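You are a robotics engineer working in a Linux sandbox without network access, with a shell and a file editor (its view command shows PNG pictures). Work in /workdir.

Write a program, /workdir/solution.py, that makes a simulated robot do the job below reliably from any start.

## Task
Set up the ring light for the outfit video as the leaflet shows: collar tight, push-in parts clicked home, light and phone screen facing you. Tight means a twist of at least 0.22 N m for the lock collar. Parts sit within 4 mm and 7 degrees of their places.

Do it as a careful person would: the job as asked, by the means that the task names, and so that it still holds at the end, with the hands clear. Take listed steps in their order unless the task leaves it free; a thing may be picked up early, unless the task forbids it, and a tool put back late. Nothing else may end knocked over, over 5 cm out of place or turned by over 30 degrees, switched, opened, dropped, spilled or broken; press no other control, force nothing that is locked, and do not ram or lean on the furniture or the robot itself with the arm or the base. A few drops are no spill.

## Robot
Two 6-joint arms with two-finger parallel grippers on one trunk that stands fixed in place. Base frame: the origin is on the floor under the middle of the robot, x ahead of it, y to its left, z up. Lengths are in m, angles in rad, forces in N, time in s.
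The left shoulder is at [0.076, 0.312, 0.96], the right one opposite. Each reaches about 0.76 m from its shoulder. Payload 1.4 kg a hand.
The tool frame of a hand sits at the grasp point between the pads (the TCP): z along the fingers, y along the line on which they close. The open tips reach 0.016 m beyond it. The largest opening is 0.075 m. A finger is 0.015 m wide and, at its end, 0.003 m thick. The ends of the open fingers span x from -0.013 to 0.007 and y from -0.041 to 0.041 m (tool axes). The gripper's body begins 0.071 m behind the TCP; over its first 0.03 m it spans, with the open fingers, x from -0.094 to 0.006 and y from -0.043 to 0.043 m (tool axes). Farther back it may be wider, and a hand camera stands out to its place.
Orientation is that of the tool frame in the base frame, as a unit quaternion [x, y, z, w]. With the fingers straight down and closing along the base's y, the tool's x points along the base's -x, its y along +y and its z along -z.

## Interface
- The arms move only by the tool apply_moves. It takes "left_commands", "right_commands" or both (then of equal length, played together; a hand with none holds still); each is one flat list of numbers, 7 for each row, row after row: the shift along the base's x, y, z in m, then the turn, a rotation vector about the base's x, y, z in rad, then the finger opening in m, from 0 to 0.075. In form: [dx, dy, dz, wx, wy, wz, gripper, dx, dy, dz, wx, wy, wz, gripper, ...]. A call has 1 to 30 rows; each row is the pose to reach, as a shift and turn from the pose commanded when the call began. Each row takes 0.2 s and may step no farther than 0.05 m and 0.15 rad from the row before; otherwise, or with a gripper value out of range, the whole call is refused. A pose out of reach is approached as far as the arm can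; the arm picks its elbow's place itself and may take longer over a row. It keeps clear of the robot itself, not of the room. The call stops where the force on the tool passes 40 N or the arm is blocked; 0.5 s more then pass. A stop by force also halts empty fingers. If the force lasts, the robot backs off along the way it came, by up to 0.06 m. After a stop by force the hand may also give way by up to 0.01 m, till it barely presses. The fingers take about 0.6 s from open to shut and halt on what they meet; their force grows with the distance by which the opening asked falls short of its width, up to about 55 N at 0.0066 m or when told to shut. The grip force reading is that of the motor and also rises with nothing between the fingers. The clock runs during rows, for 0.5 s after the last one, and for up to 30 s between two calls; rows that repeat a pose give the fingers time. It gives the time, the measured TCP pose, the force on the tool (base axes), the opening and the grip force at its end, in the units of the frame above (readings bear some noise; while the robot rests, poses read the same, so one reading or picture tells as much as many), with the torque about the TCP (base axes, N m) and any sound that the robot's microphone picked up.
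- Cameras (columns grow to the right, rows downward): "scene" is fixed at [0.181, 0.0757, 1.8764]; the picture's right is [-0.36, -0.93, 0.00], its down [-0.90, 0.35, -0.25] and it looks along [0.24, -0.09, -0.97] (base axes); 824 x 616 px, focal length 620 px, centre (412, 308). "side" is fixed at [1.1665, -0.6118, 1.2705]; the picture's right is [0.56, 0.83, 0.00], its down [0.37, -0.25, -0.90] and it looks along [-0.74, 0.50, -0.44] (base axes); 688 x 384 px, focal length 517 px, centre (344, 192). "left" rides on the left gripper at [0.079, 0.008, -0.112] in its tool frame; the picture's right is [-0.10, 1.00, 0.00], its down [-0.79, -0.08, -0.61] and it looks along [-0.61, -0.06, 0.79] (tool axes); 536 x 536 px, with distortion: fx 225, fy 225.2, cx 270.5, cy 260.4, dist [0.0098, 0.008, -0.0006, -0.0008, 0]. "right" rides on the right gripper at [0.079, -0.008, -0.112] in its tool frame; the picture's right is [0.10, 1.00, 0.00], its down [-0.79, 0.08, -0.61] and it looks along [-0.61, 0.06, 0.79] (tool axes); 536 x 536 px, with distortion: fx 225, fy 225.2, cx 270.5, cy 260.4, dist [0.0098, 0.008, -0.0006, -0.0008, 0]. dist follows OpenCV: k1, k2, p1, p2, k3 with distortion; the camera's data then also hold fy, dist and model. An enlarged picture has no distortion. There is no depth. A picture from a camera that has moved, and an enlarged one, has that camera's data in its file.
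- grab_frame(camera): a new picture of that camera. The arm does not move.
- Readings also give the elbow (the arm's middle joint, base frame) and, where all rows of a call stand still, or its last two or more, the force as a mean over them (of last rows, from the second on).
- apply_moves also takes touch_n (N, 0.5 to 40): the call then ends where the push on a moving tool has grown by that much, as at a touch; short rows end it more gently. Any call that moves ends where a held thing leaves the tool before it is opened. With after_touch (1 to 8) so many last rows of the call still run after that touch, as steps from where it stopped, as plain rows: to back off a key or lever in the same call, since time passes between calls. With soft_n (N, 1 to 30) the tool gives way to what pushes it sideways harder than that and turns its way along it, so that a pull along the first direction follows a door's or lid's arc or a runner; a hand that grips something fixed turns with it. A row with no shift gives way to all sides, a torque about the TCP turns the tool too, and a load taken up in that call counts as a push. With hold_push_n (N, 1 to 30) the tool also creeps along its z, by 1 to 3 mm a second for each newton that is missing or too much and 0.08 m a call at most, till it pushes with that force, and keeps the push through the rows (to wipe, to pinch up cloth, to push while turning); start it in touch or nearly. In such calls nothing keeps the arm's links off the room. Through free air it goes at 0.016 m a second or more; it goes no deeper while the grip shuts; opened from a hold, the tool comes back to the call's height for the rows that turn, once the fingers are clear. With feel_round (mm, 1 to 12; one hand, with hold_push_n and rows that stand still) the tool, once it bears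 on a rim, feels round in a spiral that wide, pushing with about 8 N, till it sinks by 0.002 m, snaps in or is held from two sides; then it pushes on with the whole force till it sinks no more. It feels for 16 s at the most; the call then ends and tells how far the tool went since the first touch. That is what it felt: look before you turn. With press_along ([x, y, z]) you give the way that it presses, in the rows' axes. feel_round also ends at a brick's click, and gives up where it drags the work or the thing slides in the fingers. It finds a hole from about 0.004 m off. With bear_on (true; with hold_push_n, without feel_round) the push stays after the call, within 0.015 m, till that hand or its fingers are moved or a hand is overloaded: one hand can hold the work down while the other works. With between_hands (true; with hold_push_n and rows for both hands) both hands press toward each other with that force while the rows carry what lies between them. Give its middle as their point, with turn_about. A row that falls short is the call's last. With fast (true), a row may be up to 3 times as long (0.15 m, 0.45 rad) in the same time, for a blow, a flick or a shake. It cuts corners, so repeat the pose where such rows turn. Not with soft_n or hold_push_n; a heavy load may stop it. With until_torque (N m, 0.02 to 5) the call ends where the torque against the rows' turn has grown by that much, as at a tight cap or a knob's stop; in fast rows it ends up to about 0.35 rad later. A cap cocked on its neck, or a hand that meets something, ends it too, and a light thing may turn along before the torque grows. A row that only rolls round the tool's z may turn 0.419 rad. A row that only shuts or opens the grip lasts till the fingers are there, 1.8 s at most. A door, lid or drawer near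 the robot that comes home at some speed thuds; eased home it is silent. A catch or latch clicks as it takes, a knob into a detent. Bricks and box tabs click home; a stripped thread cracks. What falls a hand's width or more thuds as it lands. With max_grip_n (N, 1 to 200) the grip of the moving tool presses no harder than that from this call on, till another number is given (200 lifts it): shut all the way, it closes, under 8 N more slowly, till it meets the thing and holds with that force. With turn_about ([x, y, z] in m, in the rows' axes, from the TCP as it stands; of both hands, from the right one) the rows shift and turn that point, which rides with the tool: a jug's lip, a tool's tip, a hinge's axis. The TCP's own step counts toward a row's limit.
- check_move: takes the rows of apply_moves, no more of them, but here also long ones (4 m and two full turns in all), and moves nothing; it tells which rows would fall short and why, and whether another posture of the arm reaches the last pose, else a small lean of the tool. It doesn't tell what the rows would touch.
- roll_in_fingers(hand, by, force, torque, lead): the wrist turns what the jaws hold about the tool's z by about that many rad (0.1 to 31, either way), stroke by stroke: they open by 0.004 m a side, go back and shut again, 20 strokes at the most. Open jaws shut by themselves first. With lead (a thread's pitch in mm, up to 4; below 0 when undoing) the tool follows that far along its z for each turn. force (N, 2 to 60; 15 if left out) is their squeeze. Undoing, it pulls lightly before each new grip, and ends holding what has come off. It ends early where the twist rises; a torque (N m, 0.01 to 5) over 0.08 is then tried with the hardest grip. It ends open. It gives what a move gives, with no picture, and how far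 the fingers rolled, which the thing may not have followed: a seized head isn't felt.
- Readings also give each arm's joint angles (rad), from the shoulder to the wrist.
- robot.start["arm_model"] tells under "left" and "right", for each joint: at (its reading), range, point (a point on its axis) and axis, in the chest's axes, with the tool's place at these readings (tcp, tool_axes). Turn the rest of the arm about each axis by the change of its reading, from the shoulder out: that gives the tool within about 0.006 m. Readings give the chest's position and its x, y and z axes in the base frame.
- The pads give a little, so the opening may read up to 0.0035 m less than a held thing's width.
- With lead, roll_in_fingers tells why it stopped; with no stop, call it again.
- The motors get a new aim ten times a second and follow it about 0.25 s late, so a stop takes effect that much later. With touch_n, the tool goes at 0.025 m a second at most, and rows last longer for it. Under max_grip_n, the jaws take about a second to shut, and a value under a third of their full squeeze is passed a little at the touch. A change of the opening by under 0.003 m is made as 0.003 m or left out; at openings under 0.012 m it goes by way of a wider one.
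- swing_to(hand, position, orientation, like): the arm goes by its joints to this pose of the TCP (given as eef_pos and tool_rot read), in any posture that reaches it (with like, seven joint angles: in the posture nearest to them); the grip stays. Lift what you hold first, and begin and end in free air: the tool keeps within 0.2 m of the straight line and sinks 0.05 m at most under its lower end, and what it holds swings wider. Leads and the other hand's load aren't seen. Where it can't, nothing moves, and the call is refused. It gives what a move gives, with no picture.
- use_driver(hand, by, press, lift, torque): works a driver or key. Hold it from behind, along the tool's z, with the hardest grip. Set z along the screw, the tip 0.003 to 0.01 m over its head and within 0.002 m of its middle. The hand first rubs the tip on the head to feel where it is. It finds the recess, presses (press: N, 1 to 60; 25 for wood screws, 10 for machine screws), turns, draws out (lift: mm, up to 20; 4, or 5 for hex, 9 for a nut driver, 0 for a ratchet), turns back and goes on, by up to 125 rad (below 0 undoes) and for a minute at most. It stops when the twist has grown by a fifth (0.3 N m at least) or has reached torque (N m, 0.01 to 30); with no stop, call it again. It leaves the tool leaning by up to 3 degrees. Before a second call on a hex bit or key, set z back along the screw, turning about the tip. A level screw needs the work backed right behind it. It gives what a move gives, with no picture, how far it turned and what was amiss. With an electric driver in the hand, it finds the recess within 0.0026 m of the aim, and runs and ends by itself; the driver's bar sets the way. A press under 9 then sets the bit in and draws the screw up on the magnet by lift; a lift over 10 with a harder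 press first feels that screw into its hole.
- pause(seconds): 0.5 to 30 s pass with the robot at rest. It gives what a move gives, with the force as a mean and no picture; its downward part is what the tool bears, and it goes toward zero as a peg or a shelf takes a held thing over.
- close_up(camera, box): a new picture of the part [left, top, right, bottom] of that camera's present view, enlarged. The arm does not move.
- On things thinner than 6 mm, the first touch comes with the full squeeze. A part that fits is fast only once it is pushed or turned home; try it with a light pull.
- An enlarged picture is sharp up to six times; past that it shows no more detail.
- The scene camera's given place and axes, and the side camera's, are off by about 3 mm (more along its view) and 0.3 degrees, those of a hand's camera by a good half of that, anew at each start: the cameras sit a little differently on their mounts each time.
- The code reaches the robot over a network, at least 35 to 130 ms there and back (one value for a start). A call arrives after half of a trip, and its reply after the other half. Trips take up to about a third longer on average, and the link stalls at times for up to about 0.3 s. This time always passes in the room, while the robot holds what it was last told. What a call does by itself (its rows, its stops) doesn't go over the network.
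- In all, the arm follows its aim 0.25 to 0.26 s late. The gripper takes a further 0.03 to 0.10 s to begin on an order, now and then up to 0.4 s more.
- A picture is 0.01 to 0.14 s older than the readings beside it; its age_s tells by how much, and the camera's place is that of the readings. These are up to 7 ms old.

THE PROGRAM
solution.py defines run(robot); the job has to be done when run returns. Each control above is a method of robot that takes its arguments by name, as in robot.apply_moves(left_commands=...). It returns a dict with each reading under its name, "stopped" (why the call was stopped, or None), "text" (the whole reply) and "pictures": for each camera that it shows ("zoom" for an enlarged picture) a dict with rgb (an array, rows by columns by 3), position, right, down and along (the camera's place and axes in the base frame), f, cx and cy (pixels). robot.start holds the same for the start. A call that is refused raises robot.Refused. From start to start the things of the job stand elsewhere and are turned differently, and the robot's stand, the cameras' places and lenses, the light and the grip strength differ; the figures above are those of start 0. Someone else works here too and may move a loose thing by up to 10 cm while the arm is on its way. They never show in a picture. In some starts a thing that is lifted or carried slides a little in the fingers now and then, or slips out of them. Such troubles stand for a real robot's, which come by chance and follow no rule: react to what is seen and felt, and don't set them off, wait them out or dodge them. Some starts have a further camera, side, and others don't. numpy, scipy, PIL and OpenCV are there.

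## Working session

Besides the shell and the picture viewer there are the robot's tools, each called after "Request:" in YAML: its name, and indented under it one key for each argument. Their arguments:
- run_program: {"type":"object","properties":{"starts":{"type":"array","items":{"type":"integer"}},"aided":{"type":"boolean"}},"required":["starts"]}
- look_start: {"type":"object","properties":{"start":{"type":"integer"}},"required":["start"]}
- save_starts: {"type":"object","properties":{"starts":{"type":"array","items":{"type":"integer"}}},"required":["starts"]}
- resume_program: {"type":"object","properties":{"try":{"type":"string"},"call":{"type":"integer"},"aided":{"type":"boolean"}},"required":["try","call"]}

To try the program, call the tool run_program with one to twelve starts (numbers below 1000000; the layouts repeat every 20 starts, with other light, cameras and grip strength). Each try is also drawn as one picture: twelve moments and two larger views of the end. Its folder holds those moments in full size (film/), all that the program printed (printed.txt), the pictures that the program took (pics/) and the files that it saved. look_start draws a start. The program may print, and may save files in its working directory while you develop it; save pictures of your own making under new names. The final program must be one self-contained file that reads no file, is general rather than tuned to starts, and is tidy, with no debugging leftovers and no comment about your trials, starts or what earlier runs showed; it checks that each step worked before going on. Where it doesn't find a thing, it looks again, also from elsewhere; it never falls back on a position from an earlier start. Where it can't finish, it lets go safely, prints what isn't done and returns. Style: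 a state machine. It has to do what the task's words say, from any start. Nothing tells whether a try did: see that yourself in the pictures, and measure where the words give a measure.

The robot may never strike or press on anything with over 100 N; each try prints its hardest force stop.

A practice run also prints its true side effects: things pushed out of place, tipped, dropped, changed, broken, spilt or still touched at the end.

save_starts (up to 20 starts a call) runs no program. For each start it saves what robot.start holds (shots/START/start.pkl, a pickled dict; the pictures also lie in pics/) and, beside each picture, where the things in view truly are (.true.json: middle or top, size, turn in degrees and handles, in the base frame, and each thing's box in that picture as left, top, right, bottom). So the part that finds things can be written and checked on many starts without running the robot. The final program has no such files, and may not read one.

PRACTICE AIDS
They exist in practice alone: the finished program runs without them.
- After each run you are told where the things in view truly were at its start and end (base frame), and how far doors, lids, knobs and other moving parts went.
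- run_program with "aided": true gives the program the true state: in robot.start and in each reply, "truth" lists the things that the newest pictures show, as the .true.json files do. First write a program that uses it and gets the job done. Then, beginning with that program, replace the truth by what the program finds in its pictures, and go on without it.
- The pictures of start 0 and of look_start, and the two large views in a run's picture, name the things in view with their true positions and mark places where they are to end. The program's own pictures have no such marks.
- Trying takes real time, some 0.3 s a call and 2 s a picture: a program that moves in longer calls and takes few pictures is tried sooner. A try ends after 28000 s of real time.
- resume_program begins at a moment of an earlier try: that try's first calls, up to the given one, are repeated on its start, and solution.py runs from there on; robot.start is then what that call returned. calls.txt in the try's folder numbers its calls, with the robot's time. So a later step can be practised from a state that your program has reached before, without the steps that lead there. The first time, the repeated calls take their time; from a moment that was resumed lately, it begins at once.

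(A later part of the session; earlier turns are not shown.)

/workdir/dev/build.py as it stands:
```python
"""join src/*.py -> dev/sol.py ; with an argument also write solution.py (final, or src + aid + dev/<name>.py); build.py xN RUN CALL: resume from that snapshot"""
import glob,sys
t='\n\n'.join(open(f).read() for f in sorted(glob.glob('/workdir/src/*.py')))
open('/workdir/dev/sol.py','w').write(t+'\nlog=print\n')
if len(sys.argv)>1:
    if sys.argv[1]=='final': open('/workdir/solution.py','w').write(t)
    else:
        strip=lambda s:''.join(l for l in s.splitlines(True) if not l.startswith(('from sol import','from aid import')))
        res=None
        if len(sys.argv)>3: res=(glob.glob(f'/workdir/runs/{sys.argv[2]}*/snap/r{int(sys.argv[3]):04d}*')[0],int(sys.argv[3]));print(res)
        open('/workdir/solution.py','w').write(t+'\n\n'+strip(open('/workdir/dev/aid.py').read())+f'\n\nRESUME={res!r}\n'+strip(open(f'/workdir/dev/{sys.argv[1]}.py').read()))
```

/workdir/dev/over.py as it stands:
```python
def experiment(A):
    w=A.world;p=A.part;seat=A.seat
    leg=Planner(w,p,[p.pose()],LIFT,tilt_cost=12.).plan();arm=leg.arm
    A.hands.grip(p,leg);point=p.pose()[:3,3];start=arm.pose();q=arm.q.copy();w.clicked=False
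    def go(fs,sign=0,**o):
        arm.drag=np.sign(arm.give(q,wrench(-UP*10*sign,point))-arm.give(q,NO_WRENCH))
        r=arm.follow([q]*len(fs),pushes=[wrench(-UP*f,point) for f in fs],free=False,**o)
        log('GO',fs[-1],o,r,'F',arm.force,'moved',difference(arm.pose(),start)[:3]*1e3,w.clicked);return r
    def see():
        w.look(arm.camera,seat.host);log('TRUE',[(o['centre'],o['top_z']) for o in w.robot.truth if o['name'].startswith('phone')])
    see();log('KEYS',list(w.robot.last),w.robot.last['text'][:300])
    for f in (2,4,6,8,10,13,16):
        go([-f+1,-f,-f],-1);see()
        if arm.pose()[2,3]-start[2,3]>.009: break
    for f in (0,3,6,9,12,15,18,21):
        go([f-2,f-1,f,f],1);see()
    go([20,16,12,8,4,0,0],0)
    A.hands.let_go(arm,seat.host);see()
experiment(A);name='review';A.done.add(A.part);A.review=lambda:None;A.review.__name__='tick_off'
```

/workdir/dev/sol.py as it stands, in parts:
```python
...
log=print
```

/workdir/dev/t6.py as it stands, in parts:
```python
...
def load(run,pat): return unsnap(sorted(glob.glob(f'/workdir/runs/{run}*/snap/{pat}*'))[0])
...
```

```bash
cd /workdir/dev; sed -i "s/(o\['centre'\],o\['top_z'\])/o['centre']/; s/    see();log('KEYS'/    see();log('KEYS',[o for o in w.robot.truth if o['name']=='phone'])\n    log('KEYS'/" over.py; python build.py x9 027_start21 699
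```

```text
('/workdir/runs/027_start21/snap/r0699_inspect.pkl', 699)
```

Request:
resume_program:
  try: "027_start21"
  call: 699
  aided: true

```text
start 21: the program crashed; ended at 1243 s after 35 calls; force stops 0; side effects: none; picture: runs/030_start21/film.png
truly, at the start (base frame, m): light stand base middle [0.469, -0.177, 0.793], turned 172.0 degrees; shutter remote middle [0.732, -0.355, 0.727], turned 121.0 degrees; crossbar middle [0.317, 0.194, 0.737], turned 91.0 degrees; phone middle [0.479, 0.232, 0.8], turned -89.0 degrees; battery pack middle [0.351, -0.491, 0.742], turned -118.0 degrees; battery pack middle [0.361, -0.422, 0.742], turned -5.0 degrees; dimmer knob middle [0.515, -0.319, 0.738], turned -176.0 degrees; lock collar middle [0.554, -0.497, 0.737], turned -78.0 degrees; ring light middle [0.6, 0.189, 0.82], turned -89.0 degrees; phone cradle middle [0.481, 0.102, 0.768], turned -89.0 degrees; microphone middle [0.501, -0.54, 0.74], turned 142.0 degrees; microphone windshield middle [0.373, -0.34, 0.747], turned 131.0 degrees; beige felt board middle [0.503, -0.113, 0.731], turned -89.0 degrees
truly, at the end (base frame, m): light stand base middle [0.427, -0.12, 0.793], turned -89.0 degrees; shutter remote middle [0.392, -0.218, 0.771], turned -89.0 degrees; crossbar middle [0.473, -0.12, 0.817], turned -88.0 degrees; phone middle [0.468, 0.015, 0.905], turned -87.0 degrees; battery pack middle [0.391, -0.097, 0.759], turned 92.0 degrees; battery pack middle [0.389, -0.029, 0.759], turned 91.0 degrees; dimmer knob middle [0.392, -0.163, 0.755], turned 174.0 degrees; lock collar middle [0.472, -0.119, 0.824], turned -66.0 degrees; ring light middle [0.472, -0.119, 0.932], turned -89.0 degrees; phone cradle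 middle [0.469, 0.015, 0.855], turned -88.0 degrees; microphone middle [0.477, -0.255, 0.855], turned 148.0 degrees; microphone windshield middle [0.477, -0.255, 0.885], turned -94.0 degrees; beige felt board middle [0.501, -0.109, 0.731], turned -89.0 degrees; leaflet middle [0.81, -0.016, 0.853], turned -87.0 degrees
Traceback (most recent call last):
  File "solution.py", line 2673, in run
    snap((A,'choose'),'r%04d_end'%w.robot.n);log('END wall %.0f'%(time.time()-t0))
    ~~~~^^^^^^^^^^^^^^^^^^^^^^^^^^^^^^^^^^^^
  File "solution.py", line 2586, in snap
    with open('snap/'+fn+'.pkl','wb') as f: P(f).dump(obj)
                                            ~~~~~~~~~^^^^^
_pickle.PicklingError: Can't pickle <function <lambda> at 0x7f9f91ffbc40>: import of module '<run_path>' failed
```

```bash
cd /workdir/dev; grep -E 'GO|TRUE|SAYS|KEYS|Error' ../runs/030_start21/log.txt | cut -c1-490
```

```text
#706 TRUE [[0.467, 0.014, 0.905], [0.468, 0.015, 0.855]]
#706 KEYS [{'name': 'phone', 'centre': [0.467, 0.014, 0.905], 'size': [0.07, 0.008, 0.142], 'yaw': -87.0, 'tilt': 0, 'foot_top_z': [0.834, 0.976]}]
#706 KEYS ['stopped', 'text', '3.20 times; it has an f, cx and cy of its own', 'truth', 'pictures'] 3.20 times; it has an f, cx and cy of its own
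#707 GO -2 {} None F [-0.2 -0.3 -2.2] moved [1.36 1.16 1.52] False
#708 TRUE [[0.468, 0.014, 0.905], [0.468, 0.015, 0.855]]
#709 GO -4 {} None F [ 0.8 -0.9 -2. ] moved [-0.18  0.25  2.99] False
#710 TRUE [[0.468, 0.014, 0.907], [0.469, 0.015, 0.855]]
#711 GO -6 {} None F [ 1.1 -0.2 -3.3] moved [0.83 1.42 3.52] False
#712 TRUE [[0.468, 0.014, 0.907], [0.469, 0.015, 0.855]]
#713 GO -8 {} None F [-1.9  2.  -3.8] moved [-0.85  1.08 11.83] False
#714 TRUE [[0.467, 0.015, 0.916], [0.469, 0.015, 0.855]]
#715 GO 0 {} None F [-2.2  0.9 -3.2] moved [-0.57  2.32 -0.27] False
#716 TRUE [[0.467, 0.015, 0.905], [0.469, 0.015, 0.855]]
#717 GO 3 {} None F [-4.4  1.8 -0.9] moved [-0.44  2.21 -0.62] False
#718 TRUE [[0.468, 0.015, 0.905], [0.469, 0.015, 0.855]]
#719 GO 6 {} None F [-2.5  1.4  3.4] moved [-0.06  2.08  0.08] False
#720 TRUE [[0.468, 0.015, 0.905], [0.469, 0.015, 0.855]]
#721 GO 9 {} None F [-1.5  2.   6.7] moved [-0.09  1.5   0.08] False
#722 TRUE [[0.468, 0.015, 0.905], [0.469, 0.015, 0.855]]
#723 GO 12 {} None F [ 0.5 -0.1 11.9] moved [0.88 1.85 0.  ] False
#724 TRUE [[0.468, 0.015, 0.905], [0.469, 0.015, 0.855]]
#725 GO 15 {} None F [-2.5  2.2 12.3] moved [-0.84  2.06 -1.54] False
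#726 TRUE [[0.468, 0.015, 0.905], [0.469, 0.015, 0.855]]
#727 GO 18 {} None F [-2.7  1.4 15.3] moved [-0.13  1.66 -0.56] False
#728 TRUE [[0.468, 0.015, 0.905], [0.469, 0.015, 0.855]]
#729 GO 21 {} None F [-1.   1.6 19.8] moved [-0.21  1.88 -0.66] False
#730 TRUE [[0.468, 0.015, 0.905], [0.468, 0.015, 0.855]]
#731 GO 0 {} None F [-0.9  1.4 -0.3] moved [2.14 0.04 5.36] False
#734 TRUE [[0.468, 0.015, 0.905], [0.469, 0.015, 0.855]]
```

```bash
cd /workdir; ls v | head -40; ls runs/002* runs/003* runs/004* | head -40; python - <<'E'
import pickle,glob
for f in glob.glob('/workdir/runs/005_start*/log.pkl'):
    L=pickle.load(open(f,'rb'));print(f,[(l[0],l[1]) for l in L if 'leaf' in str(l[0])])
E
```

```text
a.jpg
a.png
b.jpg
c.jpg
m0.jpg
m1.jpg
m2.jpg
m3.jpg
m4.jpg
runs/002_start0:
calls.txt
film
film.png
pics
printed.txt
solution.py
z0.png
z1.png
z10.png
z2.png
z3.png
z4.png
z5.png
z6.png
z7.png
z8.png
z9.png

runs/003_start1:
pics

runs/004_start0:
calls.txt
film
film.png
pics
printed.txt
solution.pyTraceback (most recent call last):
  File "<stdin>", line 3, in <module>
KeyError: 0
```

```bash
cd /workdir; grep -n close_up -B3 -A3 runs/002_start0/solution.py | head -30; ls runs/004_start0/pics | head -30; python - <<'E'
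import cv2,numpy as np
ims=[cv2.resize(cv2.imread(f'/workdir/runs/002_start0/z{i}.png'),(330,220)) for i in range(11)]
ims.append(ims[0]*0)
cv2.imwrite('/workdir/v/a.jpg',np.vstack([np.hstack(ims[i:i+4]) for i in (0,4,8)]))
E
```

```text
5-    print({k:v for k,v in s.items() if k!='pictures'})
6-    i=0
7-    for box in ([150,10,440,250],[160,70,270,180],[230,40,340,150],[300,10,420,130],[190,140,300,250],[260,110,370,220],[330,80,440,190],[295,200,465,335],[140,240,310,410],[460,160,630,345],[200,320,380,440]):
8:        r=robot.close_up(camera='scene',box=box)
9-        Image.fromarray(r['pictures']['zoom']['rgb']).save(f'z{i}.png'); i+=1
10-        print({k:v for k,v in r['pictures']['zoom'].items() if k!='rgb'}, r['pictures']['zoom']['rgb'].shape, r.get('clock'))
11-    print({k:v for k,v in r.items() if k!='pictures'})
000_left.json
000_left.png
000_right.json
000_right.png
000_scene.json
000_scene.png
000_side.json
000_side.png
030_right.json
030_right.png
031_zoom.json
031_zoom.png
032_zoom.json
032_zoom.png
```

View /workdir/v/a.jpg

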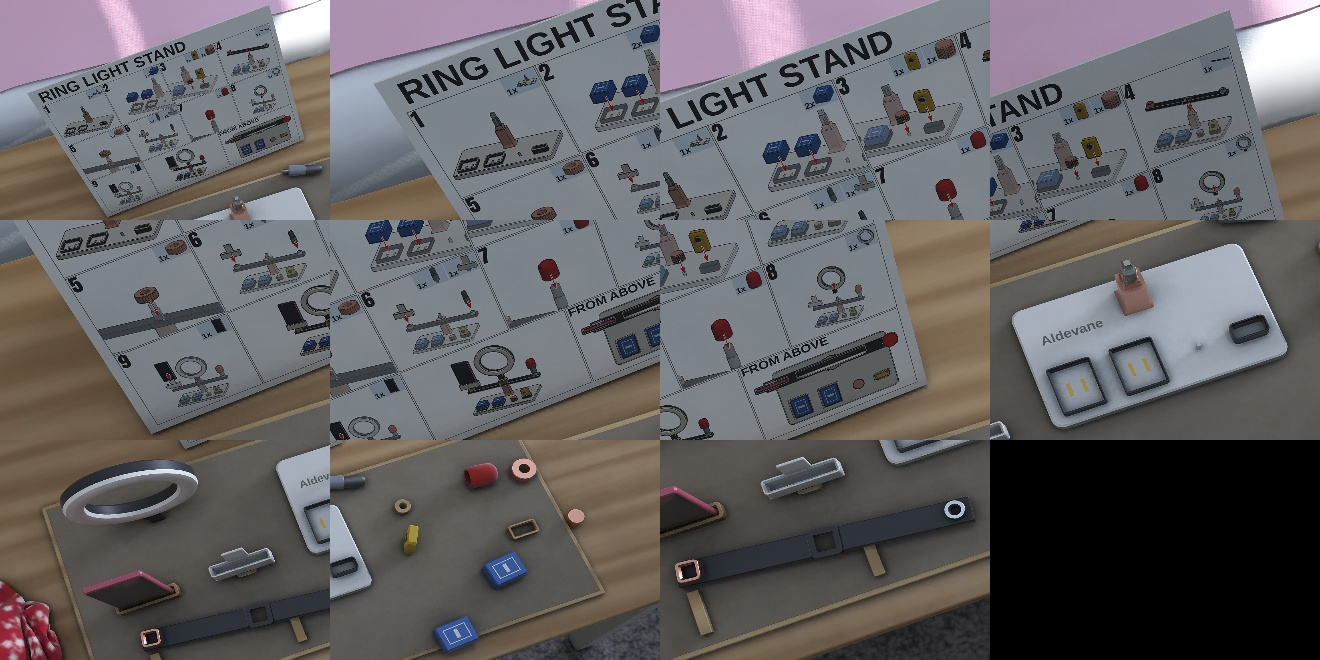

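```bash
cd /workdir; ls; ls src dev runs; wc -l src/*; cat dev/over.py; cat dev/stop.txt
```

```text
dev
pics
runs
shots
solution.py
src
start0
v
dev:
__pycache__
aid.py
armdata.pkl
build.py
det.py
e1.py
ed.py
fitmodel.py
geo.py
kin.py
l.sh
m.py
models0.py
mont.py
off.py
over.py
probe.py
settle.npz
sol.py
stop.txt
t1.py
t10.py
t11.py
t12.py
t13.py
t14.py
t15.py
t16.py
t17.py
t2.py
t3.py
t4.py
t5.py
t6.py
t7.py
t8.py
t9.py
tones.pkl
top.py
x1.py
x2.py
x3.py
x4.py
x5.py
x6.py
x7.py
x8.py
x9.py

runs:
002_start0
003_start1
004_start0
005_start0
005_start1
005_start13
005_start18
006_start0
006_start15
006_start6
007_start0
008_start0
009_start0
010_start0
011_start0
011_start1
012_start0
012_start1
013_start0
014_start0
015_start0
016_start0
017_start0
018_start0
019_start0
020_start0
021_start0
022_start0
023_start0
024_start0
025_start20
025_start21
025_start22
025_start23
025_start24
025_start25
025_start26
025_start27
025_start28
025_start29
026_start30
026_start31
026_start32
026_start33
026_start34
026_start35
026_start36
026_start37
026_start38
026_start39
027_start20
027_start21
027_start24
027_start25
028_start21
029_start21
030_start21

src:
a_math.py
b_shapes.py
c_world.py
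d_arm.py
e_scene.py
f_plan.py
g_find.py
h_work.py
i_slide.py
j_screw.py
k_job.py
   167 src/a_math.py
   357 src/b_shapes.py
   341 src/c_world.py
   203 src/d_arm.py
   244 src/e_scene.py
   173 src/f_plan.py
   284 src/g_find.py
   266 src/h_work.py
   166 src/i_slide.py
    88 src/j_screw.py
   234 src/k_job.py
  2523 total
def experiment(A):
    w=A.world;p=A.part;seat=A.seat
    leg=Planner(w,p,[p.pose()],LIFT,tilt_cost=12.).plan();arm=leg.arm
    A.hands.grip(p,leg);point=p.pose()[:3,3];start=arm.pose();q=arm.q.copy();w.clicked=False
    def go(fs,sign=0,**o):
        arm.drag=np.sign(arm.give(q,wrench(-UP*10*sign,point))-arm.give(q,NO_WRENCH))
        r=arm.follow([q]*len(fs),pushes=[wrench(-UP*f,point) for f in fs],free=False,**o)
        log('GO',fs[-1],o,r,'F',arm.force,'moved',difference(arm.pose(),start)[:3]*1e3,w.clicked);return r
    def see():
        w.look(arm.camera,seat.host);log('TRUE',[o['centre'] for o in w.robot.truth if o['name'].startswith('phone')])
    see();log('KEYS',[o for o in w.robot.truth if o['name']=='phone'])
    log('KEYS',list(w.robot.last),w.robot.last['text'][:300])
    for f in (2,4,6,8,10,13,16):
        go([-f+1,-f,-f],-1);see()
        if arm.pose()[2,3]-start[2,3]>.009: break
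    for f in (0,3,6,9,12,15,18,21):
        go([f-2,f-1,f,f],1);see()
    go([20,16,12,8,4,0,0],0)
    A.hands.let_go(arm,seat.host);see()
experiment(A);name='review';A.done.add(A.part);A.review=lambda:None;A.review.__name__='tick_off'
99 3
```

```bash
cd /workdir; cat src/d_arm.py src/h_work.py
```

```text
# ---------------------------------------------------------------------------------------------------------------------
# One arm: its readings, its true pose, and rows that allow for its soft, sticky joints

GRAVITY = 9.81
LINK_MASSES = ((1, (0, 0, .13), 1.2), (2, (-.05, 0, .12), 1.), (3, (.03, 0, .06), .45), (4, (0, 0, .02), .35),
               (5, (0, 0, .03), .6))
WOBBLE = np.array([2.5, 3., 3., 3., 3., 3.]) * MM
USUAL_ERRORS = np.r_[np.zeros(12), -2, 0, 0, 0, -1, -.7, 1.5, .7, 5] * MM
ERROR_SPREAD = np.r_[WOBBLE, [.008] * 3, [.05] * 3, [.001] * 6, .0015, .0015, .005]
BACKLASH = .004
NO_WRENCH = np.zeros(6)
JOINT_CHOICES = np.array(list(itertools.product((0, 1), repeat=6)))


def camera_pose(picture):
    left, _, right = np.linalg.svd(np.c_[picture['right'], picture['down'], picture['along']])
    T = shift(np.array(picture['position'], float))
    T[:3, :3] = left @ right
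    return T


def wrench(force, at, torque=ORIGIN):
    """A force at a point, and a torque, as one wrench about the origin."""
    return np.r_[force, cross(np.asarray(at), np.asarray(force)) + torque]


class Arm:
    def __init__(self, world, side):
        start = world.robot.start
        self.world, self.side, self.sign = world, side, 1 if side == 'left' else -1
        self.shoulder = np.array(start['chest position']) + [.06, .3 * self.sign, 0]
        self.parent = Frame(world.state, None, shift(self.shoulder), [.01] * 3 + [.008] * 3)
        self.errors = USUAL_ERRORS.copy()
        self.play, self.drag, self.band = np.zeros(6), np.zeros(6), DEAD_BAND.copy()
        self.held, self.weight, self.held_width, self.in_step = None, 0., 0., False
        self.q = None
        self.read(start)
        self.aim, self.opening = self.q.copy(), OPEN
        world.state.join(self, ERROR_SPREAD)
        picture = start['pictures'][side]
        self.mount = inv(self.tool(self.q)) @ camera_pose(picture)
        self.camera = Frame(world.state, self, self.mount, [.0017] * 3 + [.003] * 3)
        self.camera.name, self.camera.picture = side, picture
        self.home = np.array([.75 * self.sign, -.25, 1.5, 1.4, 0, 0])

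    def tool(self, q):
        return link_poses(shift(self.shoulder), q)[-1]

    def parked(self):
        return abs(self.q - self.home).max() < .1

    def read(self, reply):
        a = reply[self.side + '_joint angles']
        self.note_angles(np.array([a[0], a[1], a[3], a[4], a[5] - PI / 2, a[6]]) * [-self.sign, 1, 1, 1, -self.sign, -self.sign])
        self.width = reply[self.side + '_width']
        self.force, self.torque = np.array(reply[self.side + '_ft_force']), np.array(reply[self.side + '_ft_torque'])

    def read_camera(self, picture):
        """A picture's pose tells the joint angles at its own time, and more finely."""
        miss = untwist(camera_pose(picture) @ inv(self.tool(self.q) @ self.mount))
        twists = joint_twists(shift(self.shoulder), self.q)
        self.note_angles(self.q + np.linalg.solve(twists.T @ twists + 1e-4 * np.eye(6), twists.T @ miss))

    def note_angles(self, q):
        if self.q is not None:
            self.play = np.clip(self.play + (q - self.q) / BACKLASH, -1, 1)
        self.q, self.known = q, {}
        self.effects = self.error_effects(q, self.play)

    def error_effects(self, q, play):
        """How wobble, offsets, backlash and sag take the joints from their readings."""
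        links = link_poses(np.eye(4), q)
        reaches = [(k, mass, apply(links[k], np.array(centre))) for k, centre, mass in LINK_MASSES]
        loads = [GRAVITY * sum(mass * cross(links[j][:3, 1], at - links[j][:3, 3]) @ -UP for k, mass, at in reaches if k >= j)
                 for j in (1, 2, 3)]
        return np.c_[np.eye(6), np.eye(6), np.diag(play), np.eye(6)[:, 1:4] * loads]

    def angles(self):
        return self.q + self.effects @ self.errors

    def links(self):
        if 'links' not in self.known:
            self.known['links'] = self.true_links(self.q)
        return self.known['links']

    def pose(self):
        return self.links()[-1]

    def twists(self):
        if 'twists' not in self.known:
            self.known['twists'] = joint_twists(self.parent.local, self.angles()) @ self.effects
        return self.known['twists']

    def correct(self, step):
        self.errors, self.known = self.errors + step, {}

    def solve(self, T):
        """The readings at which the tool truly has these poses."""
        return joint_angles(self.parent.local, T) - self.effects @ self.errors

    def true_links(self, q):
        return link_poses(self.parent.local, q + self.effects @ self.errors)

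    def body(self, links, opening):
        """Its convex pieces with their poses."""
        return [(hand_hulls(opening), links[-1])] + [(hulls, links[k]) for k, hulls in LIMBS.items()]

    def give(self, q, push):
        """How far the joints' springs yield under the load and a wrench that the tool exerts."""
        true = q + self.effects @ self.errors
        if self.held:
            centre = apply(self.true_links(q)[-1] @ self.held.local, self.held.kind.shape.middle * [1, 1, .5])
            push = push + wrench(self.weight * UP, centre)
        return push @ joint_twists(self.parent.local, true) * COMPLIANCE

    def send(self, aims, openings, **options):
        """Command joint aims, row after row. Returns why the robot stopped, if it did."""
        todo = list(zip(aims, openings))
        while todo:
            origin = self.tool(self.aim)
            rows, sent, last = [], [self.aim], np.zeros(6)
            while todo and len(rows) < 30 and norm(last[3:]) < 2.7:
                row = difference(self.tool(todo[0][0]), origin)
                if norm(row[:3] - last[:3]) > .049 or norm(row[3:] - last[3:]) > .147:
                    todo.insert(0, ((todo[0][0] + sent[-1]) / 2, todo[0][1]))
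                    continue
                aim, self.opening = todo.pop(0)
                rows.append([*row, self.opening])
                sent.append(aim)
                last = row
            stopped = self.world.move(**{self.side + '_commands': np.ravel(rows).tolist()}, **options)
            self.aim = self.q.copy() if stopped else sent[-1]
            if stopped:
                self.drag = np.zeros(6)
                return stopped
        return None

    def follow(self, path, opening=None, pushes=None, free=True, **options):
        """Take the joint readings through a path. Where it is not free, the hand touches something at its end."""
        start, dragged = self.q, self.drag
        aims, anchor, play = [], start.copy(), self.play
        for before, q, push in zip([start, *path], path, [NO_WRENCH] * len(path) if pushes is None else pushes):
            moving = abs(q - anchor) > .0008
            self.drag = np.where(moving, np.sign(q - anchor), self.drag)
            anchor = np.where(moving, q, anchor)
            play = np.clip(play + (q - before) / BACKLASH, -1, 1)
            aims.append(q + self.band * self.drag + self.give(q, push))
        stopped = self.send(aims, [self.opening if opening is None else opening] * len(aims), **options)
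        self.play = np.where(abs(path - start).max(0) > 4 * BACKLASH, play, self.play)
        self.note_angles(self.q)
        keep = np.exp(-abs(self.q - start).max() / .2)
        self.errors[:6] *= keep
        self.world.state.renew(slice(self.slot.start, self.slot.start + 6), WOBBLE, keep)
        if free and not stopped:
            if self.in_step and keep > .8 and self.q[2] > .85:
                overshoot = ((self.q - path[-1]) * self.drag * (self.drag * dragged < 0)).clip(-.006, .006)
                self.band = np.clip(self.band - .12 * overshoot, .5 * DEAD_BAND, 1.7 * DEAD_BAND)
            self.aim = self.q + self.band * self.drag + self.give(self.q, NO_WRENCH)
        self.in_step = free and not stopped
        return stopped

    def paced(self, path, pace):
        """Rows along a path of joint angles, easing in and out; pace is the longest step of the tool."""
        tools = self.tool(path)
        steps = np.maximum(norm(np.diff(tools[:, :3, 3], axis=0)), norm(np.diff(tools[:, :3, :3], axis=0)).max(1) / 3)
        marks = np.r_[0, np.cumsum(steps + 1e-9)]
        count = int(np.ceil(marks[-1] / pace)) + 2
        speeds = np.minimum(np.arange(1, count + 1), np.arange(count, 0, -1) - .3).clip(None, 2.)
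        return np.stack([np.interp(np.cumsum(speeds) / speeds.sum() * marks[-1], marks, q) for q in path.T], 1)

    def straight(self, T, start=None, count=9):
        """Joint readings along the straight way of the tool to T."""
        start = self.pose() if start is None else start
        way = difference(T, start)
        path = self.solve(np.array([twist(way * share, start[:3, 3]) @ start for share in np.linspace(0, 1, count)]))
        if (path[:, 2] < .25).any() or (np.minimum(path - LOWEST, HIGHEST - path) < -.03).any():
            raise Setback(f'the {self.side} arm cannot reach there')
        return path.clip(LOWEST, HIGHEST)

    def line(self, T, pace=.012, **options):
        return self.follow(self.paced(self.straight(T), pace), **options)

    def settle(self, T, across=.0012, upward=.0012, angle=.02, point=None, tries=3):
        """Bring the tool close to T, judged at a point that it carries, with only those joints that are worth the jolt."""
        tolerances = np.array([across, across, upward, angle, angle, angle])
        for _ in range(tries):
            at = self.pose()[:3, 3] if point is None else apply(self.pose(), point)
            miss = untwist(T @ inv(self.pose()), at) / tolerances
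            effects = adjoint(shift(-at)) @ joint_twists(self.parent.local, self.angles()) / tolerances[:, None]
            chosen = effects * JOINT_CHOICES[:, None]
            steps = np.linalg.pinv(chosen) @ miss
            left = norm(miss - steps @ effects.T) ** 2 + ((chosen * STICK_SLIP) ** 2).sum((1, 2))
            best = left.argmin()
            log('  settle', miss * tolerances * 1e3, JOINT_CHOICES[best], steps[best] * 1e3)
            if miss @ miss < max(1.3, left[best] + .4):
                break
            self.drag = np.where(abs(steps[best]) > .0008, self.drag, self.drag.clip(-.5, .5))
            self.follow(self.q + np.outer([.5, 1], steps[best]))

    def work_fingers(self, opening, **options):
        """Open or shut with the joints' springs slack."""
        self.drag = np.zeros(6)
        return self.send([self.q + self.give(self.q, NO_WRENCH)] * 3, [self.opening, opening, opening], **options)
# ---------------------------------------------------------------------------------------------------------------------
# Handling one part

PUSHES = (14., 20., 26., 32.)
FIRST_PUSH = 7.
FREE_LEAD = .105
LONGEST_LEAD = .17


@dataclass
class Seat:
    """Where a part goes on its host, how far it goes in, and how far in front of that it has to start."""
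    host: Thing
    place: tuple
    depth: float
    clicks: bool = True
    ahead: float = 0.

    def pose(self):
        return self.host.pose() @ shift(np.array(self.place) * MM)

    def offsets(self, part):
        """How far the part lies beside and above its place, and by what angle it is off."""
        T = inv(self.pose()) @ part.pose()
        angle = np.arccos(min(T[2, 2], 1)) if part.kind.round else min(norm(untwist(T @ spin)[3:]) for spin in part.kind.symmetries)
        return norm(T[:2, 3]), T[2, 3], angle


class Hands:
    def __init__(self, world):
        self.world = world

    def calibrate(self, thing):
        """Learn both arms' errors by looking at a thing from several sides."""
        world = self.world
        for arm in world.arms:
            postures = []

            def unlike_before(ways, q):
                return sum(3 * np.exp(-((q - earlier)[:, 3:] ** 2).sum(1)) for earlier in postures) + .5 * ways[:, 2]

            for distance in (.32, .26, .22):
                q = world.vantage(arm, thing.middle(), distance, unlike_before)
                if q is not None:
                    world.travel(arm, q)
                    world.look(arm.camera, thing)
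                    postures.append(q)
            world.park(arm)

    def grip(self, thing, leg):
        """Go to the thing by sight and grip it."""
        world, arm = self.world, leg.arm
        planned = thing.pose()

        def grip():
            thing.spin_toward(planned[:3, 0])
            return thing.pose() @ leg.grip

        world.park(world.other(arm))
        world.travel(arm, arm.solve(backed(grip(), STAND_OFF)), jaw_room(leg.width))
        for distance, drift in ((STAND_OFF, 3), (.022, .7)):
            if distance < STAND_OFF:
                arm.line(backed(grip(), distance), .016)
            thing.loosen([drift, drift, .5], np.array([1, 1, 2]) * min(1, .03 / thing.shape.radius))
            if not world.look(arm.camera, thing):
                raise Setback(f'the {thing.name} is not where it was')
        arm.line(grip(), .008)
        arm.settle(grip())
        arm.work_fingers(0., max_grip_n=thing.kind.squeeze)
        if not -thing.kind.squash - .006 < arm.width - leg.width < .005:
            arm.work_fingers(jaw_room(max(leg.width, arm.width)))
            raise Setback(f'the fingers missed the {thing.name}')
        thing.hang_on(arm)
        arm.held, arm.weight, arm.held_width = thing, thing.kind.mass * GRAVITY, arm.width
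        thing.loosen([1.5, 2, 1], [2, 3, 3], arm.pose(), arm.pose()[:3, 3])
        if thing.kind.thin and leg.width < .01:
            thing.tie(arm, arm.pose() @ inv(leg.grip), [np.inf, .5, np.inf], [.4, np.inf, .4], arm.pose(), arm.pose()[:3, 3])

    def take(self, thing, leg):
        self.grip(thing, leg)
        leg.arm.line(raised(leg.arm.pose(), LIFT), .01)
        self.check_hold(leg.arm)

    def check_hold(self, arm, *others, focus=None):
        """See how the held thing lies in the fingers now."""
        thing = arm.held
        thing.loosen([1, .2, 1], [.3, 2, .3], arm.pose(), arm.pose()[:3, 3])
        seen = self.world.look(arm.camera, *others, thing, focus=focus)
        if thing not in seen and not self.find_in_hand(arm):
            raise Setback(f'the {thing.name} is not in the fingers')
        if any(other not in seen for other in others) and not self.world.look(arm.camera, *others, others[0].parent or others[0]):
            raise Setback(f'the {others[0].name} is not where it was')

    def find_in_hand(self, arm):
        """Look for the held thing as if it had slid or swung a good way in the fingers, with the other hand too if need be."""
        world, thing = self.world, arm.held
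        if arm.width < arm.held_width / 2:
            return False
        thing.loosen([5, 1, 5], [3, 12, 3], arm.pose(), arm.pose()[:3, 3])
        if world.look(arm.camera, thing):
            return True
        watcher = self.watcher(arm, thing.middle())
        seen = bool(watcher and world.look(watcher.camera, thing))
        world.park(world.other(arm))
        return seen

    def second_look(self, thing, host):
        """Look at a part on its host from somewhere else. Returns whether it was seen."""
        thing.jolt(1.5)
        arm = self.world.visit(thing.middle(), .16 + thing.shape.radius / 2, lambda ways, _: 3 * (ways[:, 2] + .6) ** 2)
        return bool(arm) and thing in self.world.look(arm.camera, host, thing)

    def get_clear(self, arm):
        """After a setback: note what the hand has lost, and lift it or draw it back from the work."""
        world, thing = self.world, arm.held
        if thing and (thing.kind is BASE or arm.width < arm.held_width / 2):
            thing.hang_on(None)
            arm.held, thing.known = None, thing.kind is BASE
        if not arm.held and arm.opening < arm.width + .008:
            arm.work_fingers(jaw_room(max(arm.width, .02)))
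        if world.arm_gap(arm, arm.q, world.obstacles(arm), enough=.03) < .02:
            with contextlib.suppress(Setback):
                arm.line(raised(arm.pose(), .05) if arm.held else backed(arm.pose(), STAND_OFF), .01)
        if arm.held:
            self.find_in_hand(arm)

    def tool_for(self, arm, T):
        """The tool pose that brings the held thing to T."""
        return T @ inv(arm.held.local)

    def let_go(self, arm, host=None):
        """Open the fingers and draw the hand back."""
        thing = arm.held
        thing.hang_on(host)
        arm.held = None
        arm.work_fingers(jaw_room(arm.width + thing.kind.squash))
        thing.loosen(1, 2 * min(1., .03 / thing.shape.radius))
        arm.line(backed(arm.pose(), STAND_OFF), .01)

    def set_down(self, arm, T):
        """Put the held thing down at T."""
        world, thing = self.world, arm.held
        world.travel(arm, arm.solve(self.tool_for(arm, raised(T, LIFT))), pace=.024)
        thing.loosen([1, .2, 1], [.3, 2, .3], arm.pose(), arm.pose()[:3, 3])
        if not world.look(arm.camera, thing):
            self.find_in_hand(arm)
        arm.line(self.tool_for(arm, raised(T, .008)), .008)
        arm.line(self.tool_for(arm, raised(T, -.004)), .003, free=False)
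        self.let_go(arm)
        thing.loosen(2, 3)
        if not world.look(arm.camera, thing):
            raise Setback(f'the {thing.name} did not stay where it was put')

    def put_away(self, thing):
        """Put a held thing down wherever its present grip allows."""
        places, costs = free_places(self.world, thing, thing.kind.rests, np.arange(12) * PI / 6, 2)
        leg = Planner(self.world, thing, places, LIFT, costs).plan()
        self.set_down(leg.arm, places[leg.goal])

    def line_up(self, arm, seat, spin, careful):
        """Bring the held part just over its seat by sight, with the other hand's camera too if one view leaves doubt."""
        world, thing = self.world, arm.held

        def tool(height):
            ahead = seat.ahead * np.interp(height, (.004, .03), (0, 1))
            return self.tool_for(arm, seat.pose() @ shift([0, -ahead, seat.depth + height]) @ spin)

        def focus():
            return np.r_[world.corners(thing), apply(seat.pose() @ spin, thing.shape.hulls.corners)]

        def settle(height, across):
            arm.settle(tool(height), across, .002, .015, thing.local[:3, 3])

        world.travel(arm, arm.solve(tool(.03)), pace=.024)
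        seat.host.loosen([.5, .5, .1], [.1, .1, .2])
        self.check_hold(arm, seat.host)
        if world.gap([(hand_hulls(arm.width), tool(-seat.depth))], world.obstacles(arm, [thing])) < GRAZE - .002:
            raise Setback(f'the hand has no room to seat the {thing.name}')
        arm.line(tool(.01), .006)
        settle(.01, .0015)
        self.check_hold(arm, seat.host, focus=focus())
        doubt = world.doubt(thing, seat.host, thing.pose()[:3, 3])
        log('DOUBT', doubt * 1e3)
        watcher = self.watcher(arm, raised(seat.pose(), seat.depth)[:3, 3]) if careful or thing.kind.thin or doubt > .0011 else None
        if watcher:
            world.look(watcher.camera, seat.host, thing, focus=focus())
        arm.line(tool(.004), .005)
        world.look(arm.camera, seat.host, thing, focus=focus())
        if watcher:
            world.look(watcher.camera, seat.host, thing, focus=focus())
            world.park(watcher)
        settle(.004, .0006)

    def watcher(self, arm, point):
        """Bring the other hand's camera to where it sees the point from the side. Returns that arm, if it got there."""
        world, other = self.world, self.world.other(arm)
        own = unit(point - arm.camera.pose()[:3, 3])
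        q = world.vantage(other, point, .17, lambda ways, _: 5 * (ways @ own) ** 2 + 2 * ways[:, 2] ** 2)
        if q is None:
            return None
        world.travel(other, q)
        return other

    def height_over(self, thing, seat):
        return (inv(seat.pose()) @ thing.pose())[2, 3]

    def push(self, arm, point, way, forces, longest=FREE_LEAD):
        """Press straight down through a point, harder and harder until a click is heard, then ease off."""
        world, start = self.world, arm.pose()
        q, force, stopped = arm.solve(raised(start, -way)), 0., None
        lead = difference(arm.tool(q + arm.give(q, wrench(-10 * UP, point))), arm.tool(q))
        lead = max(norm(lead[:3]), .3 * norm(lead[3:])) / 10

        def ramp(to, **options):
            steps = [*np.linspace(force, to, 2 + int(abs(to - force) / 3))[1:], to]
            return arm.follow([q] * len(steps), pushes=[wrench(-UP * f, point) for f in steps], free=False, **options)

        for wanted in np.unique(np.minimum(forces, longest / lead)):
            if wanted * lead <= FREE_LEAD + 1e-6:
                stopped, force = ramp(wanted), wanted
            else:
                stopped, force = ramp(wanted, hold_push_n=min(wanted, 30.), press_along=[0, 0, -1]), arm.force[2]
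                if not stopped:
                    arm.aim = q + arm.give(q, wrench(-UP * force, point))
            moved = arm.pose()[:3, 3] - start[:3, 3]
            if stopped or world.clicked or force < wanted - 5 or norm(moved[:2]) > .012 or -moved[2] > way + .016:
                break
        if not stopped:
            q = arm.solve(raised(start, max(moved[2] + .002, -way)))
            ramp(1.)
        return world.clicked

    def insert(self, arm, seat, spin):
        """Lower the held part into its seat and push it home. Returns whether it clicked."""
        world, thing = self.world, arm.held
        for attempt in range(4):
            self.line_up(arm, seat, spin, attempt > 0)
            world.clicked = False
            arm.line(raised(arm.pose(), -self.height_over(thing, seat)), .003, free=False)
            if world.clicked or self.push(arm, thing.pose()[:3, 3], self.height_over(thing, seat), [FIRST_PUSH]):
                return True
            self.check_hold(arm, seat.host)
            x, y, height = (inv(seat.pose()) @ thing.pose())[:3, 3]
            log('HEIGHT', difference(thing.pose(), seat.pose() @ spin) * 1e3)
            if np.hypot(x, y) < (.005 if height < seat.depth - .004 else .0016):
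                if seat.clicks and self.push(arm, thing.pose()[:3, 3], height, PUSHES):
                    return True
                if height > .002:
                    if not seat.clicks and self.push(arm, thing.pose()[:3, 3], height, PUSHES[:1]):
                        return True
                    self.check_hold(arm, seat.host)
                    height = self.height_over(thing, seat)
                    log('HEIGHT', difference(thing.pose(), seat.pose() @ spin) * 1e3)
                if height < (seat.depth - .0015 if seat.clicks else .0025):
                    return False
            arm.line(raised(arm.pose(), seat.depth - height + .012), .006)
        raise Setback(f'the {thing.name} does not go in')

    def press(self, thing, seat):
        """Take a part that sits in its seat anew, as nearly from above as can be, and push it home. Returns whether it clicked."""
        leg = Planner(self.world, thing, [thing.pose()], LIFT, tilt_cost=12.).plan()
        self.grip(thing, leg)
        way = max(self.height_over(thing, seat), 0)
        clicked = self.push(leg.arm, thing.pose()[:3, 3], way, (FIRST_PUSH, *PUSHES), LONGEST_LEAD)
        self.let_go(leg.arm, seat.host)
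        return clicked, leg
```

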